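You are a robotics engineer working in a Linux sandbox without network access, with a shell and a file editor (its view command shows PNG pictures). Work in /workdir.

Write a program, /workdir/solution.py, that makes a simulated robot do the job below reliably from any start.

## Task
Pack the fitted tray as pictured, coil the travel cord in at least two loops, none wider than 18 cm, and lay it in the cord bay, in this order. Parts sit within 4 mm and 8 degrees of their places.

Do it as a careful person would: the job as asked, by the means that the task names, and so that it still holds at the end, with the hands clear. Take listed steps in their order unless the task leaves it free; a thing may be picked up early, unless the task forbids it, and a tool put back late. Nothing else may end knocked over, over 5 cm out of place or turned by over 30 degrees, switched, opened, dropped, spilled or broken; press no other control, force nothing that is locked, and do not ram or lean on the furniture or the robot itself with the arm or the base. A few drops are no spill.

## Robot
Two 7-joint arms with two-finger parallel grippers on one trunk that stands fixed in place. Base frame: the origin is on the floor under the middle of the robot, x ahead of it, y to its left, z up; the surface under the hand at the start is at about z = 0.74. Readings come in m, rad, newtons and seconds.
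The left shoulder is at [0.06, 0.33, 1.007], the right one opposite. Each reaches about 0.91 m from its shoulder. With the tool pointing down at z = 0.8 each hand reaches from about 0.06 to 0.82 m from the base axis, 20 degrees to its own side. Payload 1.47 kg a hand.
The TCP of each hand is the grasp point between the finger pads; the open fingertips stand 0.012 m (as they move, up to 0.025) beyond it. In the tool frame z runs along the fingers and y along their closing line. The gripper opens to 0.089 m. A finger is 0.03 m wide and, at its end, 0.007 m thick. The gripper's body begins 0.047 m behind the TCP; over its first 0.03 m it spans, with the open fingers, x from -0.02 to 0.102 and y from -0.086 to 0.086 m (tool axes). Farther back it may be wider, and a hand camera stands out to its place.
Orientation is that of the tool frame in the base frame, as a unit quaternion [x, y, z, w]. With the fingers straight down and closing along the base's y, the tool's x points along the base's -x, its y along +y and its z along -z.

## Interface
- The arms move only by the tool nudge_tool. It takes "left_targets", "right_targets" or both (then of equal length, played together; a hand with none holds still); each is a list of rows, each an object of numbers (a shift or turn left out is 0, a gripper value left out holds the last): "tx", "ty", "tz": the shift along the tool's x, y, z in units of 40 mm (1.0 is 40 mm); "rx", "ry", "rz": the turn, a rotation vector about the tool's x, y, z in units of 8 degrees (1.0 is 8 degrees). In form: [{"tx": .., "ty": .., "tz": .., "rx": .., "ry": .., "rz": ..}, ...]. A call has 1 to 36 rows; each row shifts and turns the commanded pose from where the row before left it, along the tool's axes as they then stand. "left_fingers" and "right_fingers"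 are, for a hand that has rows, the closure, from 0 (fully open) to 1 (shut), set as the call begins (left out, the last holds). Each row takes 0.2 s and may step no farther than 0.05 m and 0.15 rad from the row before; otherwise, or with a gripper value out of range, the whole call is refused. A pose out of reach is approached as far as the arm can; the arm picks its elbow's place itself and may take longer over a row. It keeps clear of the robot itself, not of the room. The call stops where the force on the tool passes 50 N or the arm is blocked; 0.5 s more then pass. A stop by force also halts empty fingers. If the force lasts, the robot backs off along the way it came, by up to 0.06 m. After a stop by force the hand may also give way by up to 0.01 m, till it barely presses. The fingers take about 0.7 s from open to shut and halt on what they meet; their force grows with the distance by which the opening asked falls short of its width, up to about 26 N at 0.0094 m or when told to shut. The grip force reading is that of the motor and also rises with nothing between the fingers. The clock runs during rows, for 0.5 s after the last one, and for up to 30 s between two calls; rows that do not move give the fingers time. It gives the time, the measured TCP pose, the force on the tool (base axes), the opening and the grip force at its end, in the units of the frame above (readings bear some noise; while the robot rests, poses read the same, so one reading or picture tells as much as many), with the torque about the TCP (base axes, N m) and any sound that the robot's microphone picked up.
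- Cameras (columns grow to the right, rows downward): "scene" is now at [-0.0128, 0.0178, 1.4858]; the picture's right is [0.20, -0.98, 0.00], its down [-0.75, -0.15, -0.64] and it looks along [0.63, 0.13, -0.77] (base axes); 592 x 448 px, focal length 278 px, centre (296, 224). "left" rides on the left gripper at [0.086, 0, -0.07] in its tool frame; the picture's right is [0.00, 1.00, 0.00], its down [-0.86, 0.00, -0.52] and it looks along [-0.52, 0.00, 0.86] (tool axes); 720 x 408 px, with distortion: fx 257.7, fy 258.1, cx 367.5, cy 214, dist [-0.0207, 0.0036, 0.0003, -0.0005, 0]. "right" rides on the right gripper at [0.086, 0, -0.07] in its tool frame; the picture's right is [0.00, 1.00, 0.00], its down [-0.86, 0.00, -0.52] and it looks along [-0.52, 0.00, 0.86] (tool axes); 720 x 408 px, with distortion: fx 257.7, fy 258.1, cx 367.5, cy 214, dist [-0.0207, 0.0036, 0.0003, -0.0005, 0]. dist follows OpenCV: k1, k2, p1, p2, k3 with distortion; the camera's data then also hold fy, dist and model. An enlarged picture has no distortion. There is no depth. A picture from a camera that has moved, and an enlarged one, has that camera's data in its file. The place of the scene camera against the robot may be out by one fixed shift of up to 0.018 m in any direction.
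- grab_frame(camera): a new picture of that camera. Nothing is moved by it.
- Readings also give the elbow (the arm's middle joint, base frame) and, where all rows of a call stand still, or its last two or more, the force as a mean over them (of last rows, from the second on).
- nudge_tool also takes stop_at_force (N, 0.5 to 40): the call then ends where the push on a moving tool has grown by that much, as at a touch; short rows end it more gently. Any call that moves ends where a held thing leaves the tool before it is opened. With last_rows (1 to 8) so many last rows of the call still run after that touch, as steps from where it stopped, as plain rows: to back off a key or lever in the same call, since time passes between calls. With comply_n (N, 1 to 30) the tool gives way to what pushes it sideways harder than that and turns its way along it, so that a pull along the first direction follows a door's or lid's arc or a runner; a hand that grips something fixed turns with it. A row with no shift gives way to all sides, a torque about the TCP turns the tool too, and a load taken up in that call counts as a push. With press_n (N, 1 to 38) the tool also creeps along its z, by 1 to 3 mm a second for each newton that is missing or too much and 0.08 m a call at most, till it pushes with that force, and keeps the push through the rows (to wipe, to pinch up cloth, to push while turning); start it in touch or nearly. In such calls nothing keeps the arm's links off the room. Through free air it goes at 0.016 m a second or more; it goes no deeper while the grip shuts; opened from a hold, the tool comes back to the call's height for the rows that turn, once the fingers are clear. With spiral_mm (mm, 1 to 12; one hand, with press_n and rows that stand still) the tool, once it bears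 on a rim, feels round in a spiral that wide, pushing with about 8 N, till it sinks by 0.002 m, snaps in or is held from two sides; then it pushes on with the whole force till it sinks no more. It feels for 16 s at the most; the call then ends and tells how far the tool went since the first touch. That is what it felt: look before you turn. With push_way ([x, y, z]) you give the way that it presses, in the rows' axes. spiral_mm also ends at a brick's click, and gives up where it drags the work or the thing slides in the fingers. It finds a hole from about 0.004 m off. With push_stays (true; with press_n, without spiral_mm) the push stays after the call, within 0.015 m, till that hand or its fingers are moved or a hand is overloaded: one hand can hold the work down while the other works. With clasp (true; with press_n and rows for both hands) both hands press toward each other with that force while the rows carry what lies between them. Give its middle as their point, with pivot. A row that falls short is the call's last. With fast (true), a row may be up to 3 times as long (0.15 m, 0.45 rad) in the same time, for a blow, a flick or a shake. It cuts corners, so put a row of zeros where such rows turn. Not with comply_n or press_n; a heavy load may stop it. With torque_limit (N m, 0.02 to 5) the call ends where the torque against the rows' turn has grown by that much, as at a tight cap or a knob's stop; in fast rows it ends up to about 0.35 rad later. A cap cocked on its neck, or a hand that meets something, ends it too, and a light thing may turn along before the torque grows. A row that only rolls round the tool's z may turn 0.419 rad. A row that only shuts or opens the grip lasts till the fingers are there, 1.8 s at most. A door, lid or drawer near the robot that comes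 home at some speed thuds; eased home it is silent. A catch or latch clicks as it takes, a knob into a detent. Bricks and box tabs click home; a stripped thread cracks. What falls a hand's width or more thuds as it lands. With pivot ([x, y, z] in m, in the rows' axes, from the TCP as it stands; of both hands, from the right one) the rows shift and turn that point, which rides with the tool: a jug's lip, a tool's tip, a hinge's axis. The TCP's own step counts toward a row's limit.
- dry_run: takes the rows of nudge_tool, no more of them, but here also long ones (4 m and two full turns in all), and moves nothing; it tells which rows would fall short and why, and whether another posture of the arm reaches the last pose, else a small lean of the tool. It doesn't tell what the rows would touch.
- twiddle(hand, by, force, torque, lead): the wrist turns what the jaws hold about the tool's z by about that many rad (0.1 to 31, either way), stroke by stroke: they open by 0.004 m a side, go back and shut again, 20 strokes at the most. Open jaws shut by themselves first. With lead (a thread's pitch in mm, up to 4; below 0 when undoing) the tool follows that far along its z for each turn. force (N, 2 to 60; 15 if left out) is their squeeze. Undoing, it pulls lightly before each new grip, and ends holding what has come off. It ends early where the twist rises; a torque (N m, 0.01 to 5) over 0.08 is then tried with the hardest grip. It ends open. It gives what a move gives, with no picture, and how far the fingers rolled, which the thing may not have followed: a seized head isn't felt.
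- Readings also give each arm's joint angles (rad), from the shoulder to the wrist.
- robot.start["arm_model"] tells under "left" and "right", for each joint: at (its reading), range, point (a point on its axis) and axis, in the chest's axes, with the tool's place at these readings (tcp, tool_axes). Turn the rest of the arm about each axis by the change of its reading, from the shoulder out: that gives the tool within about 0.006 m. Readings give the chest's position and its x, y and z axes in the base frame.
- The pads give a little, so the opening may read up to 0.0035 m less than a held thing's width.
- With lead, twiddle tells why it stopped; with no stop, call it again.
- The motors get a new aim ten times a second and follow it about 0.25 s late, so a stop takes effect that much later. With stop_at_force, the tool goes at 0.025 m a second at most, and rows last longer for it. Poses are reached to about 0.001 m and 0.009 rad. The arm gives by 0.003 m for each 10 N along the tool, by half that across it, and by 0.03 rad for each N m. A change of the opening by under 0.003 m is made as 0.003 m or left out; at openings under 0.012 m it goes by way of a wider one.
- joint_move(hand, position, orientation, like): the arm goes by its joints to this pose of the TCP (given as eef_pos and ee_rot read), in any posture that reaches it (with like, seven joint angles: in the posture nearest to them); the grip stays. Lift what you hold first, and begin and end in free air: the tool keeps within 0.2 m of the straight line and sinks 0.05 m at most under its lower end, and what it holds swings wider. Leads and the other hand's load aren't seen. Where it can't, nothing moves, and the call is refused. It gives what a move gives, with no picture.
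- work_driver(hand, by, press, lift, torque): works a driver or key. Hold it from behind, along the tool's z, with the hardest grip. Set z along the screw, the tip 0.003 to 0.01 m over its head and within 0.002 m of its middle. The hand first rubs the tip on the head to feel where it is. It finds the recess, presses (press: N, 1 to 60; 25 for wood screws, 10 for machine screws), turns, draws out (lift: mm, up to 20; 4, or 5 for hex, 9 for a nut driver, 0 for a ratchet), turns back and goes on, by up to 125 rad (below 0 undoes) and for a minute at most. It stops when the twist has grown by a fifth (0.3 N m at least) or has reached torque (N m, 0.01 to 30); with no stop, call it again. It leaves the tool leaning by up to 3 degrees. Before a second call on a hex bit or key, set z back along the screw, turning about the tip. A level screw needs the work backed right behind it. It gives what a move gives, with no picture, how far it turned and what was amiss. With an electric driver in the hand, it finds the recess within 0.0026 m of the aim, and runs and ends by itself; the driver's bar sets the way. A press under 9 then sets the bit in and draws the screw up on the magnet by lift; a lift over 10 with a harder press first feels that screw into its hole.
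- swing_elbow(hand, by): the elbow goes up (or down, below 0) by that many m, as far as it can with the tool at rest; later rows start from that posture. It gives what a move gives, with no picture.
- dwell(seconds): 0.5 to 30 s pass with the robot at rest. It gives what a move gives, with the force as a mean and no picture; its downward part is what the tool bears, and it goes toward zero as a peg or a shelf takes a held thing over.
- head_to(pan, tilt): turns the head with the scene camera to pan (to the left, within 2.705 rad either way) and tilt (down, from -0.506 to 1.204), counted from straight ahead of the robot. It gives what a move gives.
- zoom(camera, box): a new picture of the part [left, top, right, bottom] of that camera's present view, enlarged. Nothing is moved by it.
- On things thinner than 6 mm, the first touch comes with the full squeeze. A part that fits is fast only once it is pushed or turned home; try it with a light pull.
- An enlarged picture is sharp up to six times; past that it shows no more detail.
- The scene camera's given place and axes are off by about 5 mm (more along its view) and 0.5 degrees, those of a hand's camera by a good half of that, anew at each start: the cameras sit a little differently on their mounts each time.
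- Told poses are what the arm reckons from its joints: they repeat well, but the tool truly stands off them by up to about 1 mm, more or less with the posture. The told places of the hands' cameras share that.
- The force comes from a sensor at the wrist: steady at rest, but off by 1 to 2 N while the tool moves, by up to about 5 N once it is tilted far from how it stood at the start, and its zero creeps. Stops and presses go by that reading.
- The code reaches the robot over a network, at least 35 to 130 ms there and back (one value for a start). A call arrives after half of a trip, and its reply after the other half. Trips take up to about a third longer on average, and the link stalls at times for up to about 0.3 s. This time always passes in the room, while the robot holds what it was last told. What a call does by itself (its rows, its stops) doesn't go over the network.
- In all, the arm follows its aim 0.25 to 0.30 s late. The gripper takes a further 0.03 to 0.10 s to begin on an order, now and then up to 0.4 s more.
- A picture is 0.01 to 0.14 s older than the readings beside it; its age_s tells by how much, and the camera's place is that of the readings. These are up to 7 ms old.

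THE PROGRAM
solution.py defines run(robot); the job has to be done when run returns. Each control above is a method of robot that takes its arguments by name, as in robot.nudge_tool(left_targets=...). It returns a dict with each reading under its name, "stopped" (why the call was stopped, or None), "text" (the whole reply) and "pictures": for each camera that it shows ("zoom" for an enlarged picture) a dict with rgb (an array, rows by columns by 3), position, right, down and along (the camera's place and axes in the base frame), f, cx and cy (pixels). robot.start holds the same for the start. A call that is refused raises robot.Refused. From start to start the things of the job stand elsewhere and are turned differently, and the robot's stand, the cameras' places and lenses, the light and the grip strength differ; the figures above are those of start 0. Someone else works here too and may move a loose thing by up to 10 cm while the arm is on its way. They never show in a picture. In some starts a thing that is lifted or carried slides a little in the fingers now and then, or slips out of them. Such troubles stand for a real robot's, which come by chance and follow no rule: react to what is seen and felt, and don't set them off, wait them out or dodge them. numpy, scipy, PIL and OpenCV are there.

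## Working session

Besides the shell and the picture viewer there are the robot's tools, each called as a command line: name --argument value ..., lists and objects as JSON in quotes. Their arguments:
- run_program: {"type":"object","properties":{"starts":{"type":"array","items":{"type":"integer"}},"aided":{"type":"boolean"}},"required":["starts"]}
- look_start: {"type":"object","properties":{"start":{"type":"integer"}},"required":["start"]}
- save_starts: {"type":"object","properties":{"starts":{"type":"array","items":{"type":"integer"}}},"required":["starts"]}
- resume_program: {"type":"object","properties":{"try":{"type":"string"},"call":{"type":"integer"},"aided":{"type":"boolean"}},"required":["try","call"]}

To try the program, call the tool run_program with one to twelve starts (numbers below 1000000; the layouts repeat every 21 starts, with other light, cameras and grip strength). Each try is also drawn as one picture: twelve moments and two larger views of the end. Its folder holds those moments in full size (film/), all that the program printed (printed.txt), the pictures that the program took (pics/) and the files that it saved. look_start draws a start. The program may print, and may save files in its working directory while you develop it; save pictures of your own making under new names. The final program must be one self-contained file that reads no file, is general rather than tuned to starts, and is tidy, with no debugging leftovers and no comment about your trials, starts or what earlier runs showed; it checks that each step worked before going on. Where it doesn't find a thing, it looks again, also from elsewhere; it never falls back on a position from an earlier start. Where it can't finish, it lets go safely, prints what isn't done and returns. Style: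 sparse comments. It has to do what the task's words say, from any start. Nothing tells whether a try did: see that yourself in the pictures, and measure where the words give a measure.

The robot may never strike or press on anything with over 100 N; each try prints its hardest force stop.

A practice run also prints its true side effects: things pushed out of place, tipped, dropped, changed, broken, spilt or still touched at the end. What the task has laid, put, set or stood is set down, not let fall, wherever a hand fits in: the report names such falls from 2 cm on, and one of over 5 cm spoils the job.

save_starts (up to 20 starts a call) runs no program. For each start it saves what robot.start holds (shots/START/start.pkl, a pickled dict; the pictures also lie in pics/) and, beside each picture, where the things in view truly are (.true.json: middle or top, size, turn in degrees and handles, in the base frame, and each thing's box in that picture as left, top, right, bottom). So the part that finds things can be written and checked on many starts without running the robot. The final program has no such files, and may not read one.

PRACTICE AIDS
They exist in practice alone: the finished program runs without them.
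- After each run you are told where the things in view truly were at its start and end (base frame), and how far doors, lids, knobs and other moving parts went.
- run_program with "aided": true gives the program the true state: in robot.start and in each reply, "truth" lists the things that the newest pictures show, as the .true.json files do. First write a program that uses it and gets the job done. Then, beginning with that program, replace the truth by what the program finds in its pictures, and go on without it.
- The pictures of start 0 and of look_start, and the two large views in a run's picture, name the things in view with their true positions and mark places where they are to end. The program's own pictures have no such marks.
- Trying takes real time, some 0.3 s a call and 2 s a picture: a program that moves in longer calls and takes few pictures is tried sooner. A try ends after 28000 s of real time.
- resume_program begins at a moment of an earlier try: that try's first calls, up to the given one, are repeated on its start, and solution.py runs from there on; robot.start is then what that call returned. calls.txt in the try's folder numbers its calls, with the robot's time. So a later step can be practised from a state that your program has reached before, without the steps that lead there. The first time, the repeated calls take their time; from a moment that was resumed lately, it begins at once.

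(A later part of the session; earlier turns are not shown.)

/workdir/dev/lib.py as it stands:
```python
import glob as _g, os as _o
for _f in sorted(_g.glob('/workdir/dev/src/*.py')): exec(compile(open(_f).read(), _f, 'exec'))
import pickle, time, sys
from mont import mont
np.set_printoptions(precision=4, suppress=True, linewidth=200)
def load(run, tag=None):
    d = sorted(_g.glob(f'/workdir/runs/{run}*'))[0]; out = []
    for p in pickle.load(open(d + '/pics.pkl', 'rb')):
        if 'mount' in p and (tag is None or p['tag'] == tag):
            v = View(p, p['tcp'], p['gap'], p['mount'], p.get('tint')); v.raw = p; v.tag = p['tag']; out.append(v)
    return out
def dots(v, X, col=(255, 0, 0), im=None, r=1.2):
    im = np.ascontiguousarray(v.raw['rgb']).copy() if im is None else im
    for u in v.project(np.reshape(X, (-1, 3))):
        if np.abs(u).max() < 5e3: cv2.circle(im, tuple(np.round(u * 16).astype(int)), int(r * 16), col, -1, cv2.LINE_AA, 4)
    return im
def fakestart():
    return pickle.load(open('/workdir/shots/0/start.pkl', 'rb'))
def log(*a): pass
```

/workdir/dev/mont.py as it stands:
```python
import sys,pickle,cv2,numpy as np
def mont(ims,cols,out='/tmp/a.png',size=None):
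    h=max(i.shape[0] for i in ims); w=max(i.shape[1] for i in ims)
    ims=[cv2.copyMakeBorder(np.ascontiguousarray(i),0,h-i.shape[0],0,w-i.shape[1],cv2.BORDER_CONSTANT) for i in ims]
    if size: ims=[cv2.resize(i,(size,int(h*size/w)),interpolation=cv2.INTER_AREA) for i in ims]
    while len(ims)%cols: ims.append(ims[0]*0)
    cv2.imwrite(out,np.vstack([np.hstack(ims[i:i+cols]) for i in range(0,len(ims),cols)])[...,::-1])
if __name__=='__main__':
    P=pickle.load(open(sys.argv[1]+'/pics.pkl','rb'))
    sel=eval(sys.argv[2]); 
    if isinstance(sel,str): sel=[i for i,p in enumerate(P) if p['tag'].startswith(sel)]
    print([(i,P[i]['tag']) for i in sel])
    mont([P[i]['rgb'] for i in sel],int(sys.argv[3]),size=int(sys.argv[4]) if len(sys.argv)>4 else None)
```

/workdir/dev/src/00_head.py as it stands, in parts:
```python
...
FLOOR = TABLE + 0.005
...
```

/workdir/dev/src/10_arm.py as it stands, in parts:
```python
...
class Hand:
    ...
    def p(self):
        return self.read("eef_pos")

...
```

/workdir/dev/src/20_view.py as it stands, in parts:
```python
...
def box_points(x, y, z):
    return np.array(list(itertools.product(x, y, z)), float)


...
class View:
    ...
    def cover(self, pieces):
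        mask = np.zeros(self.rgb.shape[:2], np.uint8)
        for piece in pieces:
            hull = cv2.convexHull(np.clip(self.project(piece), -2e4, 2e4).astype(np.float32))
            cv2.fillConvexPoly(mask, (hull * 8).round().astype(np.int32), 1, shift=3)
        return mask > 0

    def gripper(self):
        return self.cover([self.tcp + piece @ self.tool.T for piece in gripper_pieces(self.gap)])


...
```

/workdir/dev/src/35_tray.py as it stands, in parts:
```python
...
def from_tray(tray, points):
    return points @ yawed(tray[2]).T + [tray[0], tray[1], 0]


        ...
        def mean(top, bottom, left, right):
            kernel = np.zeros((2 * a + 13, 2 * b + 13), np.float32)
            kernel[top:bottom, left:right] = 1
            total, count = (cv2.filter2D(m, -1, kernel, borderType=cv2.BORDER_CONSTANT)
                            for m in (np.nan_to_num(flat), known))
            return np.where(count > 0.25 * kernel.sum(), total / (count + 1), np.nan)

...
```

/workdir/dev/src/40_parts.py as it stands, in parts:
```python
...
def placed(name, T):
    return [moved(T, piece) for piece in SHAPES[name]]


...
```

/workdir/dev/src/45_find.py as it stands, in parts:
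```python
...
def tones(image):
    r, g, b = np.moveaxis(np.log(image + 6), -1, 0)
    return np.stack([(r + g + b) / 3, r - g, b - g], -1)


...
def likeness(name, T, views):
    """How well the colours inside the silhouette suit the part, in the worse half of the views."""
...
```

View /tmp/a.png

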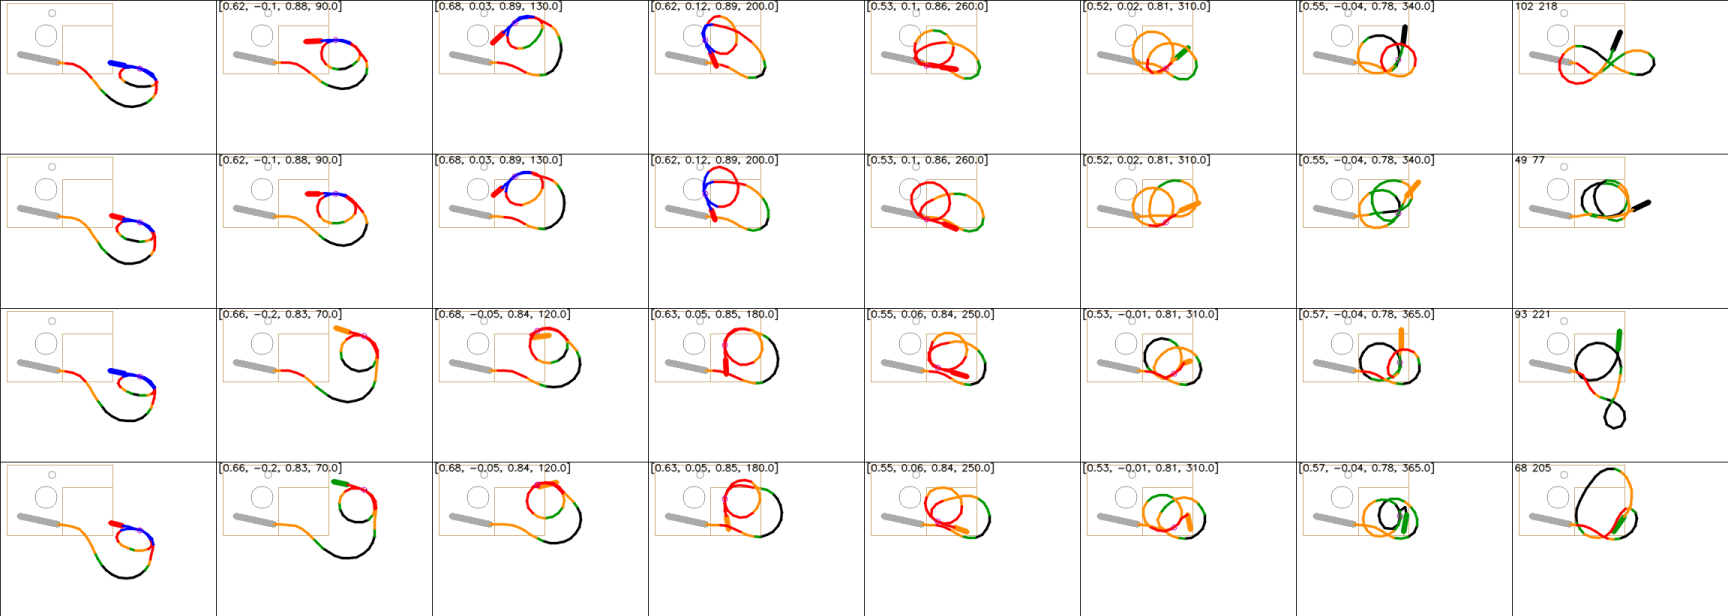

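```bash
cd /workdir && (nohup python3 dev/k1.py 2400 a a1 > /tmp/k1a.log 2>&1 &); cat dev/src/20_view.py dev/src/30_fit.py dev/src/45_find.py; sed -n 1,103p dev/src/40_parts.py; cat dev/e_pack.py
```

```text
# ---------------------------------------------------------------- pictures

CAMERA_AT = vec(0.086, 0, -0.07)
CAMERA_AXES = turn(rotvec(np.array([[0, 1, 0], [-0.8565, 0, -0.5161], [-0.5161, 0, 0.8565]]).T))


def box_points(x, y, z):
    return np.array(list(itertools.product(x, y, z)), float)


def gripper_pieces(gap):
    """Convex pieces that cover the gripper, in tool axes."""
    tip, half = tip_depth(gap), gap / 2
    pieces = [box_points((-0.02, 0.03), (-0.06, 0.06), (-0.065, -0.047))]
    for sign in (-1, 1):
        pad = box_points((-0.016, 0.016), (half - 0.001, half + 0.008), (tip - 0.045, tip + 0.001))
        back = box_points((-0.016, 0.016), (half, half + 0.017), (tip - 0.045, tip - 0.02))
        lever = box_points((-0.016, 0.018), (0.005, half * 0.6 + 0.055), (-0.06, -0.05))
        pieces += [np.r_[pad, back] * [1, sign, 1], np.r_[back[::2], lever] * [1, sign, 1]]
    return pieces


class View:
    """A picture of a hand camera with its place; mount is that hand's correction."""

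    def __init__(self, picture, tcp, gap, mount, tint=None):
        self.rgb = cv2.GaussianBlur(np.asarray(picture["rgb"], np.float32), (0, 0), 0.7)
        self.f, self.centre = picture["f"], vec(picture["cx"], picture["cy"]) - 0.5
        self.told = turn(rotvec(np.array([picture["right"], picture["down"], picture["along"]]).T))
        self.tcp, self.gap, self.tool = tcp, gap, self.told @ CAMERA_AXES.T
        self.tint, self.paints = tint, None
        self.place(mount)

    def place(self, mount):
        self.p = self.tcp + self.tool @ CAMERA_AT + self.told @ mount[:3]
        self.axes = self.told @ turn(mount[3:])

    def project(self, X):
        c = (X - self.p) @ self.axes
        return self.centre + self.f * c[..., :2] / np.maximum(c[..., 2:], 1e-3)

    def scale(self, X):
        """Pixels per metre at this point."""
        return self.f / np.linalg.norm(X - self.p)

    def on_plane(self, uv, z):
        ray = np.concatenate([(uv - self.centre) / self.f, np.ones_like(uv[..., :1])], -1) @ self.axes.T
        return self.p + ray * (z - self.p[2]) / np.minimum(ray[..., 2:], -1e-3)

    def cover(self, pieces):
        mask = np.zeros(self.rgb.shape[:2], np.uint8)
        for piece in pieces:
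            hull = cv2.convexHull(np.clip(self.project(piece), -2e4, 2e4).astype(np.float32))
            cv2.fillConvexPoly(mask, (hull * 8).round().astype(np.int32), 1, shift=3)
        return mask > 0

    def gripper(self):
        return self.cover([self.tcp + piece @ self.tool.T for piece in gripper_pieces(self.gap)])


def sample(image, uv, outside=np.nan):
    """Interpolated values of an image at any array of pixel places."""
    flat = np.asarray(uv, np.float32).reshape(-1, 2)
    grid = np.r_[flat, np.zeros((-len(flat) % 1024, 2), np.float32)].reshape(-1, 1024, 2)
    values = cv2.remap(image, grid, None, cv2.INTER_LINEAR, borderMode=cv2.BORDER_CONSTANT,
                       borderValue=(outside,) * 4)
    return values.reshape(-1, *image.shape[2:])[:len(flat)].reshape(*uv.shape[:-1], *image.shape[2:])


def disc(radius):
    return cv2.getStructuringElement(cv2.MORPH_ELLIPSE, (2 * int(round(radius)) + 1,) * 2)


def viewpoint(eye, target, facing=0.0):
    """The tool pose at which its camera looks from eye at target, the picture's top toward facing."""
    along = unit(target - eye)
    right = unit(np.cross(along, yawed(facing)[:, 0] + 0.3 * UP))
    R = np.array([right, np.cross(along, right), along]).T @ CAMERA_AXES.T
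    return eye - R @ CAMERA_AT, R


# ---------------------------------------------------------------- fitting models to edges

def find_edges(image, uv, normals, reach, falling=False):
    """Distance along each normal to the nearest clear edge (bright to dark if falling), else NaN."""
    steps = np.arange(-reach - 1, reach + 1.1, 0.5)
    profile = sample(image, uv[:, None] + steps[:, None] * normals[:, None])
    slope = profile[:, :-2] - profile[:, 2:]
    slope = slope if falling else np.linalg.norm(slope, axis=2) / 1.7
    hidden, slope = np.isnan(slope).any(1), np.nan_to_num(slope)
    peaks = np.where((slope[:, 1:-1] >= slope[:, :-2]) & (slope[:, 1:-1] >= slope[:, 2:]), slope[:, 1:-1], 0)
    i = (np.sqrt(peaks.clip(0)) * np.exp(-0.5 * (steps[2:-2] / reach) ** 2)).argmax(1)
    a, b, c = (slope[np.arange(len(uv)), i + k] for k in range(3))
    offset = steps[i + 2] + 0.25 * np.clip((a - c) / (a - 2 * b + c - 1e-9), -1, 1)
    return np.where((peaks[np.arange(len(uv)), i] > 2) & ~hidden, offset, np.nan)


def settle(guess, spread, gather, reaches):
    """Robust fit; gather(x, reach) finds edges and gives their distances as a function of x.

    Gives the parameters and the share of the visible edge points that agree with them."""
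    guess, spread = np.array(guess, float), np.array(spread, float)
    x, error = guess, np.zeros(0)
    for reach in reaches:
        distances = gather(x, reach)
        error = distances(x)
        J = np.array([distances(x + 1e-5 * e) - error for e in np.eye(len(x))]).T / 1e-5
        found, step = ~np.isnan(error), np.zeros(len(x))
        J, r = J[found], error[found]
        for scale in np.geomspace(reach, max(0.5, reach / 6), 6):
            w = 0.3 / (1 + ((r + J @ step) / scale) ** 2) / max(1, reach / 3) ** 2
            step = -np.linalg.solve((J.T * w) @ J + np.diag(spread ** -2), J.T @ (w * r) + (x - guess) / spread ** 2)
        x = x + step
        error[found] += J @ step
    return x, (np.abs(error) < 1.2).sum() / max(len(error), 30)


def masked(view, pieces=()):
    """The picture with the gripper and these pieces blanked out."""
    image = view.rgb.copy()
    image[view.gripper() | view.cover(pieces)] = np.nan
    return image


# ---------------------------------------------------------------- finding the parts

# Logarithmic brightness, red/green and blue/green against the table, then the spread of each.
PAINTS = {
    "table": (-0.15, 0.0, 0.0, 0.3, 0.02, 0.02),
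    "tray": (-0.15, 0.17, -0.22, 0.4, 0.03, 0.04),
    "grey": (-0.7, 0.06, -0.02, 0.3, 0.025, 0.02),
    "white": (0.0, 0.1, -0.07, 0.35, 0.028, 0.025),
    "black": (-1.7, 0.06, -0.04, 0.45, 0.08, 0.07),
    "pink": (-0.3, 0.5, 0.08, 0.45, 0.17, 0.07),
    "wood": (-0.7, 0.31, -0.32, 0.45, 0.07, 0.11),
    "blue": (-0.7, -0.26, 0.36, 0.4, 0.11, 0.12),
}
COATS = {
    "diffuser": ["black grey"] * 3 + ["black"] * 2,
    "nozzle": ["grey"] * 4 + ["grey black"],
    "adapter": ["white grey", "white"],
    "spray": ["pink white", "white", "white"],
    "cap": ["pink"] * 2,
    "brush": ["wood", "wood", "wood black"],
    "dryer": ["blue black"] * 3 + ["blue"] * 5 + ["blue black"] * 7,
    "plug": ["black"] * 5,
}
# The turn after which a part looks the same again; round parts have none.
PERIODS = {"nozzle": np.pi, "adapter": np.pi, "brush": 2 * np.pi, "dryer": 2 * np.pi, "plug": 2 * np.pi}


def tones(image):
    r, g, b = np.moveaxis(np.log(image + 6), -1, 0)
    return np.stack([(r + g + b) / 3, r - g, b - g], -1)


def table_tint(views, tray):
    """The colour of the table in one camera's pictures, taken round the front of the tray."""
    spots = from_tray(tray, box_points(np.arange(-0.3, 0.1, 0.01), np.arange(-0.35, 0.35, 0.01), [TABLE]))
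    spots = spots[(np.abs(to_tray(tray, spots)[:, :2]) > TRAY_HALF + 0.04).any(1)]
    return np.nanmedian(np.concatenate([tones(sample(masked(view), view.project(spots))) for view in views]), 0)


def paints(view):
    """How likely each pixel shows each paint; NaN on the gripper."""
    if view.paints is None:
        tone = tones(view.rgb) - view.tint.astype(np.float32)
        free = ~view.gripper()
        ground = [tone[..., 0][free & (np.abs(tone[..., 1:] - PAINTS[name][1:3]).max(2) < 0.04)] - brighter
                  for name, brighter in (("table", 0), ("tray", 0.12))]
        tone[..., 0] -= np.percentile(np.concatenate(ground + [np.zeros(200)]), 70)
        fits = {name: (1 + (((tone - p[:3]) / p[3:]) ** 2).sum(2) / 8) ** -5.5 / p[3:].prod()
                for name, p in zip(PAINTS, np.float32(list(PAINTS.values())))}
        total = np.where(free, sum(fits.values()) + 3, np.nan)
        view.paints = {name: fit / total for name, fit in fits.items()}
    return view.paints


def coat(view, names):
    return sum(paints(view)[name] for name in names.split())


def average(values, axis=None, default=0.0):
    """Mean of the known values, drawn toward the default where there are hardly any."""
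    return (np.nansum(values, axis) + 0.5 * default) / (np.isfinite(values).sum(axis) + 0.5)


def likeness(name, T, views):
    """How well the colours inside the silhouette suit the part, in the worse half of the views."""
    rates = []
    for view in views:
        best = np.full(view.rgb.shape[:2], -1, np.float32)
        for piece, names in zip(placed(name, T), COATS[name]):
            mask = view.cover([piece.mean(0) + 0.9 * (piece - piece.mean(0))])
            best[mask] = np.maximum(best[mask], coat(view, names)[mask])
        if (best >= 0).sum() > 80:
            rates.append(best[best >= 0].mean())
    return np.mean(sorted(rates)[:len(rates) // 2 + 1]) if rates else 0.0


def guesses(name, views, spots, postures, count=4):
    """Likely poses of a part that lies in one of the postures at one of the spots, by colour alone."""
    inner, outer, images = [], [], []
    for piece, names in zip(SHAPES[name], COATS[name]):
        way = piece[2::10] - piece.mean(0)
        inner.append(piece.mean(0) + 0.7 * way)
        outer.append(piece[2::10] + 0.008 * unit(way))
        images.append([coat(view, names) for view in views])

    def rate(points, pictures):
        return average(np.array([sample(image, view.project(points)) for view, image in zip(views, pictures)]), 0, 0.3)

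    core = len(inner) // 2
    rated = []
    for posture in postures:
        turned = frame(moved(posture, inner[core].mean(0)) * [-1, -1, 0], np.eye(3)) @ posture
        rough = rate(spots[:, None] + moved(turned, inner[core][::3]), images[core]).mean(1)
        near = spots[np.argsort(-rough)[:min(2500, (rough > 0.35).sum() + 1)], None]
        score = np.mean([rate(near + moved(turned, a), pictures).mean(1) ** 2
                         - 0.6 * rate(near + moved(turned, b), pictures).mean(1) ** 2
                         for a, b, pictures in zip(inner, outer, images)], 0)
        rated += [(score[i], near[i, 0], turned) for i in np.argsort(-score)[:150]]
    picks = []
    for _, spot, turned in sorted(rated, key=lambda entry: -entry[0]):
        alike = [np.abs(turned[:2, :2] - other[:2, :2]).max() for at, other in picks if np.abs(spot - at).max() < 0.025]
        if len(picks) < count and len(alike) < 2 and min(alike, default=1) > 0.6:
            picks.append((spot, turned))
    return [frame(spot, np.eye(3)) @ turned for spot, turned in picks]


def best_fit(name, starts, views, spread, reaches, **options):
    """The best pose reached from several starts, and its score from 0 to 1."""
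    fits = [fit_shape(name, T, views, spread, reaches, **options) for T in starts]
    return max([(T, share * likeness(name, T, views)) for T, share in fits], key=lambda fit: fit[1])


def find(name, views, spots):
    """The best pose of a part that rests at one of the spots, and its score."""
    rest = frame(0.042 * UP, turn([0.24, 0.14, 0])) if name == "dryer" else frame(0.009 * UP * (name == "plug"), np.eye(3))
    yaws = np.arange(0, PERIODS.get(name, 0.1), np.pi / 8 if name in ("nozzle", "adapter") else np.pi / 16)
    spread = vec(0.01, 0.01, 0, 0, 0, 0.3 * (name in PERIODS))
    starts = guesses(name, views, spots, [frame(0, yawed(yaw)) @ rest for yaw in yaws], 6 if name in PERIODS else 4)
    T, _ = best_fit(name, starts, views, spread, (7, 5, 3, 2))
    twists = {"nozzle": (0, -0.3, 0.3), "adapter": (0, np.pi / 2)}.get(name, (0,))
    for _ in range(2):
        starts = [frame(T[:3, 3] + shift, yawed(twist) @ T[:3, :3])
                  for twist in twists for shift in box_points((-0.002, 0.002), (-0.002, 0.002), [0])]
        T, score = best_fit(name, starts + [T], views, spread, (4, 2.5, 1.5, 1.5))
    return T, score


# ---------------------------------------------------------------- the parts

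def loft(levels, a, b=None, power=2.0, corners=40):
    """Convex pieces between rounded sections along z, from millimetres."""
    angle = np.arange(corners) * 2 * np.pi / corners
    circle = np.c_[np.cos(angle), np.sin(angle)]
    sections = [np.c_[np.sign(circle) * np.abs(circle) ** (2 / e) * [x, y], np.full(corners, z)] / 1000
                for z, x, y, e in np.broadcast(levels, a, a if b is None else b, power)]
    return [np.r_[low, high] for low, high in zip(sections, sections[1:])]


def laid(pieces, way, at=(0, 0, 0)):
    """The same pieces with their z along a level direction."""
    axes = np.array([np.cross(UP, way), UP, way])
    return [piece @ axes + at for piece in pieces]


HANDLE_WAY = yawed(np.radians(-101.3))[:, 0]
SHAPES = {
    "diffuser": loft([0, 13, 18, 28.5, 36.5, 56], [40, 40, 37, 29.2, 25.5, 25.5]),
    "nozzle": loft([0, 15.5, 27.7, 35.6, 44.4, 54], [25.5, 25.5, 27.2, 27.6, 28, 28],
                   [25.5, 25.5, 20, 15.5, 10.4, 7.5], [2, 2, 2.3, 2.55, 2.7, 3]),
    "adapter": loft([0, 38.5], 19, 16, 12) + loft([38.5, 40], [19, 17.8], [16, 14.8], 12),
    "spray": loft([0, 49.3], 14) + loft([49.3, 58], 10.3) + loft([58, 69.7], 5.6),
    "cap": loft([0, 22.6, 24], [14, 14, 12.55]),
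    "brush": laid(loft([-75, -71, 7], [5, 8, 8]) + loft([7, 73], 15.7), vec(1, 0, 0), 0.0155 * UP),
    "dryer": laid(loft([0, 3, 10, 20, 32, 60, 80, 100, 120, 140, 162],
                       [8.5, 16.8, 24, 29.9, 34.5, 36.6, 33.6, 28.9, 25.1, 21.9, 20.7]), vec(1, 0, 0))
    + laid(loft([25, 52, 100, 119, 120, 136], [16.8, 17.8, 16.4, 13.1, 6.5, 5], [14, 14.8, 13.9, 12.7, 7.9, 4], 2.8),
           HANDLE_WAY, (0.054, 0, 0)),
    "plug": laid(loft([-34, -15.3, -13, 10.6, 13.3, 17.9], [5.4, 6.9, 9.6, 13.4, 16.9, 16.3],
                      [5.2, 7, 7.8, 9, 9, 9]), vec(1, 0, 0)),
}


def frame(p, R):
    T = np.eye(4)
    T[:3, :3], T[:3, 3] = R, p
    return T


def moved(T, points):
    return points @ T[:3, :3].T + T[:3, 3]


def placed(name, T):
    return [moved(T, piece) for piece in SHAPES[name]]


def outline(view, pieces, step):
    """Points that make up the silhouette of the pieces, and its outward normals in the picture."""
    hulls = []
    for piece in pieces:
        uv = view.project(piece)
        ring = cv2.convexHull(uv.astype(np.float32), returnPoints=False)[:, 0]
        ring = np.r_[ring, ring[0]]
        sides = np.diff(uv[ring], axis=0)
        normals = unit(sides)[:, ::-1] * [1, -1]
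        hulls.append((piece[ring], np.r_[0, np.linalg.norm(sides, axis=1).cumsum()], normals,
                      (uv[ring[1:]] * normals).sum(1)))
    points, ways = [], []
    for corners, length, normals, _ in hulls:
        s = np.arange(step / 2, length[-1], max(step, length[-1] / 400))
        points.append(np.array([np.interp(s, length, c) for c in corners.T]).T)
        ways.append(normals[np.searchsorted(length, s) - 1])
    points, ways = np.concatenate(points), np.concatenate(ways)
    beyond = view.project(points) + 0.6 * ways
    free = np.all([(beyond @ normals.T - level).max(1) > 0 for _, _, normals, level in hulls], 0)
    return points[free], ways[free]


def fit_shape(name, T, views, spread, reaches, about=None, hidden=(), above=0):
    """The pose near T at which the shape's silhouette meets the edges, and the share that does.

    spread: how far it may shift (m) and turn (rad) along the axes of the frame about; reaches in mm."""
    about = frame(T[:3, 3], np.eye(3)) if about is None else about
    free = np.flatnonzero(spread)
    images = [masked(view, hidden) for view in views]
    inside = np.linalg.solve(about, T)

    def pose(x):
        change = np.zeros(6)
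        change[free] = x
        return about @ frame(change[:3], turn(change[3:])) @ inside

    def gather(x, reach):
        marks, now = [], pose(x)
        for view, image in zip(views, images):
            scale = view.scale(now[:3, 3]) / 1000
            points, normals = outline(view, placed(name, now), max(2.5, 2 * scale))
            seen = np.isfinite(sample(image, view.project(points))[:, 0]) & (points[:, 2] > above)
            if seen.sum() > 5:
                uv, normals = view.project(points[seen]), normals[seen]
                offsets = find_edges(image, uv, normals, max(1.5, reach * scale))
                marks.append((view, moved(np.linalg.inv(now), points[seen]), uv + offsets[:, None] * normals,
                              normals / max(scale, 0.7)))
        return lambda y: np.concatenate([np.zeros(0)] + [
            ((view.project(moved(pose(y), points)) - uv) * normals).sum(1) for view, points, uv, normals in marks])

    x, share = settle(np.zeros(len(free)), np.array(spread)[free], gather, reaches)
    return pose(x), share


_like = likeness
import json
def run(robot):
    global likeness
    shim(robot); b = Packer(robot)
    likeness = lambda name, T, views: 0.8 if b.room.on_tray(T[:3, 3]) and name != 'x' else _like(name, T, views)
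    try:
        b.survey()
        for name in ORDER: b.pack(name)
        TAG[0] = 'END'; b.tour(b.right, b.room.tray, RIGHT_TRAY); b.tour(b.left, b.room.tray, LEFT_TRAY); b.tour(b.right, b.room.tray, FRONT)
        b.park(b.left); b.park(b.right)
    except Trouble as t: print('gave up:', t)
    finally: dump(); pickle.dump((b.room.tray, b.room.parts), open('room.pkl', 'wb'))
```

```bash
cd /workdir && cat > dev/t_col.py <<'E'
from lib import *
for run in ('017','018'):
    d=_g.glob(f'runs/{run}*')[0]; tray,parts=pickle.load(open(d+'/room.pkl','rb')); V=load(run,'END')[:5]
    for name,T in parts.items():
        A=[]
        for v in V:
            tone=tones(v.rgb)-v.tint; P=placed(name,T); P=P[3:8] if name=='dryer' else P[:2] if name=='brush' else P[:1] if name=='spray' else P
            m=v.cover([p.mean(0)+.75*(p-p.mean(0)) for p in P])&~v.gripper()&~v.cover([p for o,U in parts.items() if o!=name for p in placed(o,U)]); A.append(tone[m])
        A=np.concatenate(A); print(run,name,len(A),*[np.percentile(A[:,k],[10,50,90]).round(2) for k in range(3)],'like',round(float(likeness(name,T,V)),2))
    A=np.concatenate([(tones(v.rgb)-v.tint)[v.cover([from_tray(tray,box_points((-.11,.03),(-.17,-.03),[FLOOR]))])&~v.gripper()] for v in V]); print('bay',*[np.percentile(A[:,k],[10,50,90]).round(2) for k in range(3)])
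E
python3 dev/t_col.py; tail -1 /tmp/k1a.log | cut -c1-60
```

```text
Traceback (most recent call last):
  File "/workdir/dev/t_col.py", line 3, in <module>
    d=_g.glob(f'runs/{run}*')[0]; tray,parts=pickle.load(open(d+'/room.pkl','rb')); V=load(run,'END')[:5]
      ^^
NameError: name '_g' is not defined
```

```bash
cd /workdir && sed -i 's/^from lib import \*/from lib import *; import glob as _g/' dev/t_col.py && python3 dev/t_col.py; tail -1 /tmp/k1a.log | cut -c1-60
```

```text
017 diffuser 11938 [-2.55 -1.53 -0.96] [0.09 0.15 0.18] [-0.2  -0.11 -0.  ] like 0.52
017 nozzle 6789 [-1.5  -0.84 -0.53] [0.08 0.11 0.14] [-0.13 -0.04 -0.02] like 0.51
017 adapter 5200 [-0.57  0.26  0.44] [0.12 0.13 0.16] [-0.17 -0.1  -0.09] like 0.5
017 spray 2121 [-0.87 -0.52 -0.19] [0.22 0.31 0.69] [-0.13 -0.09  0.07] like 0.52
017 cap 1218 [-0.13 -0.09  0.12] [0.72 0.73 0.74] [0.16 0.17 0.18] like 0.91
017 brush 3454 [-0.87 -0.43 -0.17] [0.36 0.4  0.42] [-0.5  -0.45 -0.37] like 0.85
017 dryer 20052 [-0.98 -0.66 -0.4 ] [-0.39 -0.29 -0.08] [0.27 0.42 0.46] like 0.78
bay [-0.29  0.06  0.32] [0.16 0.17 0.18] [-0.23 -0.21 -0.19]
018 diffuser 11863 [-2.49 -1.57 -1.08] [0.09 0.14 0.18] [-0.19 -0.1  -0.01] like 0.58
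018 nozzle 6426 [-1.46 -0.84 -0.64] [0.09 0.1  0.13] [-0.1  -0.04 -0.02] like 0.52
018 adapter 4906 [-0.52  0.22  0.35] [0.13 0.14 0.16] [-0.16 -0.1  -0.09] like 0.51
018 spray 2117 [-0.87 -0.45 -0.19] [0.18 0.29 0.65] [-0.14 -0.11  0.04] like 0.48
018 cap 1281 [-0.11 -0.08  0.  ] [0.72 0.73 0.74] [0.17 0.17 0.18] like 0.91
018 brush 3551 [-0.77 -0.42 -0.24] [0.37 0.41 0.43] [-0.49 -0.44 -0.37] like 0.85
018 dryer 20080 [-1.02 -0.69 -0.47] [-0.39 -0.29 -0.1 ] [0.3  0.42 0.45] like 0.79
bay [-0.26  0.02  0.21] [0.16 0.17 0.18] [-0.22 -0.2  -0.19]
0 16.86 76.99 s 0.95 [0.603, 0.054, 0.612, -0.081, 0.878, 95
```

```bash
cd /workdir && grep -hE "^(plan|first|second|carried|down|push|seated)" runs/018_start1/log.txt | sed 's/ #[0-9]*$//; s/  */ /g' | awk '!/^seated/ || ($3+0<20 && $4+0<20)' | cut -c1-130 | head -75; tail -1 /tmp/k1a.log | cut -c1-60
```

```text
3 22.77 65.24 s 0.88 [0.599, 0.056, 0.589, -0.135, 0.89, 112grep: runs/018_start1/log.txt: No such file or directory
```

```bash
cd /workdir; tail -n 15 /tmp/k1a.log; ps aux | grep k1.py | head; ls; ls dev dev/src; wc -l dev/src/*
```

```text
0 16.86 76.99 s 0.95 [0.603, 0.054, 0.612, -0.081, 0.878, 95.351, 0.685, 0.032, 0.903, 139.755, 0.579, 0.133, 0.889, 183.022, 0.562, 0.089, 0.851, 260.865, 0.509, 0.04, 0.806, 319.892, 0.55, -0.035, 0.779, 337.474, 1.133, 3.545, 0.715, -5.697, -5.27, -0.845]
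1 31.38 78.95 s 0.91 [0.611, 0.056, 0.617, -0.093, 0.899, 106.383, 0.667, 0.047, 0.913, 139.519, 0.577, 0.129, 0.885, 189.327, 0.57, 0.101, 0.864, 260.242, 0.506, 0.03, 0.803, 315.146, 0.548, -0.031, 0.78, 337.24, 1.142, 2.355, 3.251, -3.466, -2.251, -2.499]
2 20.07 70.5 s 0.88 [0.602, 0.053, 0.615, -0.109, 0.905, 101.521, 0.687, 0.077, 0.919, 143.008, 0.589, 0.134, 0.884, 186.143, 0.548, 0.111, 0.873, 250.339, 0.496, 0.041, 0.81, 321.409, 0.551, -0.03, 0.781, 328.816, 6.824, 4.463, 6.38, -1.799, -3.836, 3.097]
3 22.77 65.24 s 0.88 [0.599, 0.056, 0.589, -0.135, 0.89, 112.173, 0.689, 0.073, 0.901, 147.653, 0.593, 0.135, 0.877, 186.451, 0.562, 0.108, 0.864, 249.833, 0.486, 0.053, 0.818, 327.071, 0.553, -0.035, 0.781, 327.088, 10.927, 6.269, 9.553, -5.632, -5.186, -1.105]
4 25.03 65.01 s 0.86 [0.604, 0.059, 0.588, -0.141, 0.892, 119.057, 0.686, 0.074, 0.892, 132.454, 0.597, 0.131, 0.873, 185.422, 0.558, 0.112, 0.863, 252.771, 0.486, 0.057, 0.82, 324.917, 0.553, -0.047, 0.782, 329.615, 9.866, 3.4, 9.187, -2.385, -5.108, -4.671]
5 17.05 50.38 s 0.85 [0.602, 0.06, 0.58, -0.155, 0.889, 119.277, 0.668, 0.07, 0.89, 130.774, 0.585, 0.127, 0.881, 174.958, 0.535, 0.119, 0.865, 240.943, 0.495, 0.06, 0.814, 321.576, 0.554, -0.051, 0.782, 329.177, 8.517, 3.806, 13.049, 1.469, -6.314, -5.995]
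6 17.52 57.38 s 0.85 [0.609, 0.063, 0.574, -0.177, 0.888, 118.674, 0.656, 0.083, 0.885, 121.293, 0.566, 0.113, 0.876, 181.595, 0.548, 0.122, 0.87, 235.05, 0.501, 0.059, 0.813, 325.607, 0.546, -0.051, 0.78, 331.421, 8.606, -3.145, 12.14, 1.687, -8.564, -7.103]
agent     6419  0.0  0.0   4320  2692 ?        S    03:07   0:00 grep k1.py
MUJOCO_LOG.TXT
__pycache__
dev
pics
runs
shots
solution.py
start0
tab.py
dev:
P1.pkl
P2cam.pkl
P2tcp.pkl
P3avgavg.pkl
P3camcam.pkl
P3camtcp.pkl
P3tcpcam.pkl
P3tcptcp.pkl
base.py
cal2.py
cal3.py
cal4.py
cma.py
cord0.npy
cordlen.py
ctx018.py
cv.py
data.py
e_flip.py
e_p1.py
e_p2.py
e_p3.py
e_p4.py
e_pack.py
e_rel.py
e_survey.py
e_win.py
exp.py
fit.py
fit3.npy
h1.py
h2.py
h3.py
h3_best.txt
h3v.py
h4.py
k1.py
k1v.py
kin.py
l1.py
layouts.py
lib.py
mk.sh
mont.py
opt_A.npy
opt_B.npy
p2.py
p2_0.58.npy
p2view.py
p3.py
parts1.py
parts2.py
pq.py
pv.py
r1.py
r2.npy
r2.py
rod.py
rod2.py
rodcal.py
rodfit.npy
rodview.py
seq.py
seqview.py
shape.py
shim.py
src
t_carve.py
t_col.py
t_find.py
t_flip.py
t_ik.py
t_plan.py
t_spot.py
t_sw.py
t_tr.py
t_wf.py
tray1.py
tray2.py
tray3.py
w3.py
wind.py
wind2.py
x_cord.py

dev/src:
00_head.py
10_arm.py
20_view.py
30_fit.py
35_tray.py
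40_parts.py
45_find.py
50_room.py
55_move.py
57_look.py
58_pack.py
60_trace.py
   62 dev/src/00_head.py
  150 dev/src/10_arm.py
   81 dev/src/20_view.py
   43 dev/src/30_fit.py
  112 dev/src/35_tray.py
  103 dev/src/40_parts.py
  127 dev/src/45_find.py
  115 dev/src/50_room.py
   86 dev/src/55_move.py
  133 dev/src/57_look.py
  218 dev/src/58_pack.py
   60 dev/src/60_trace.py
 1290 total
```

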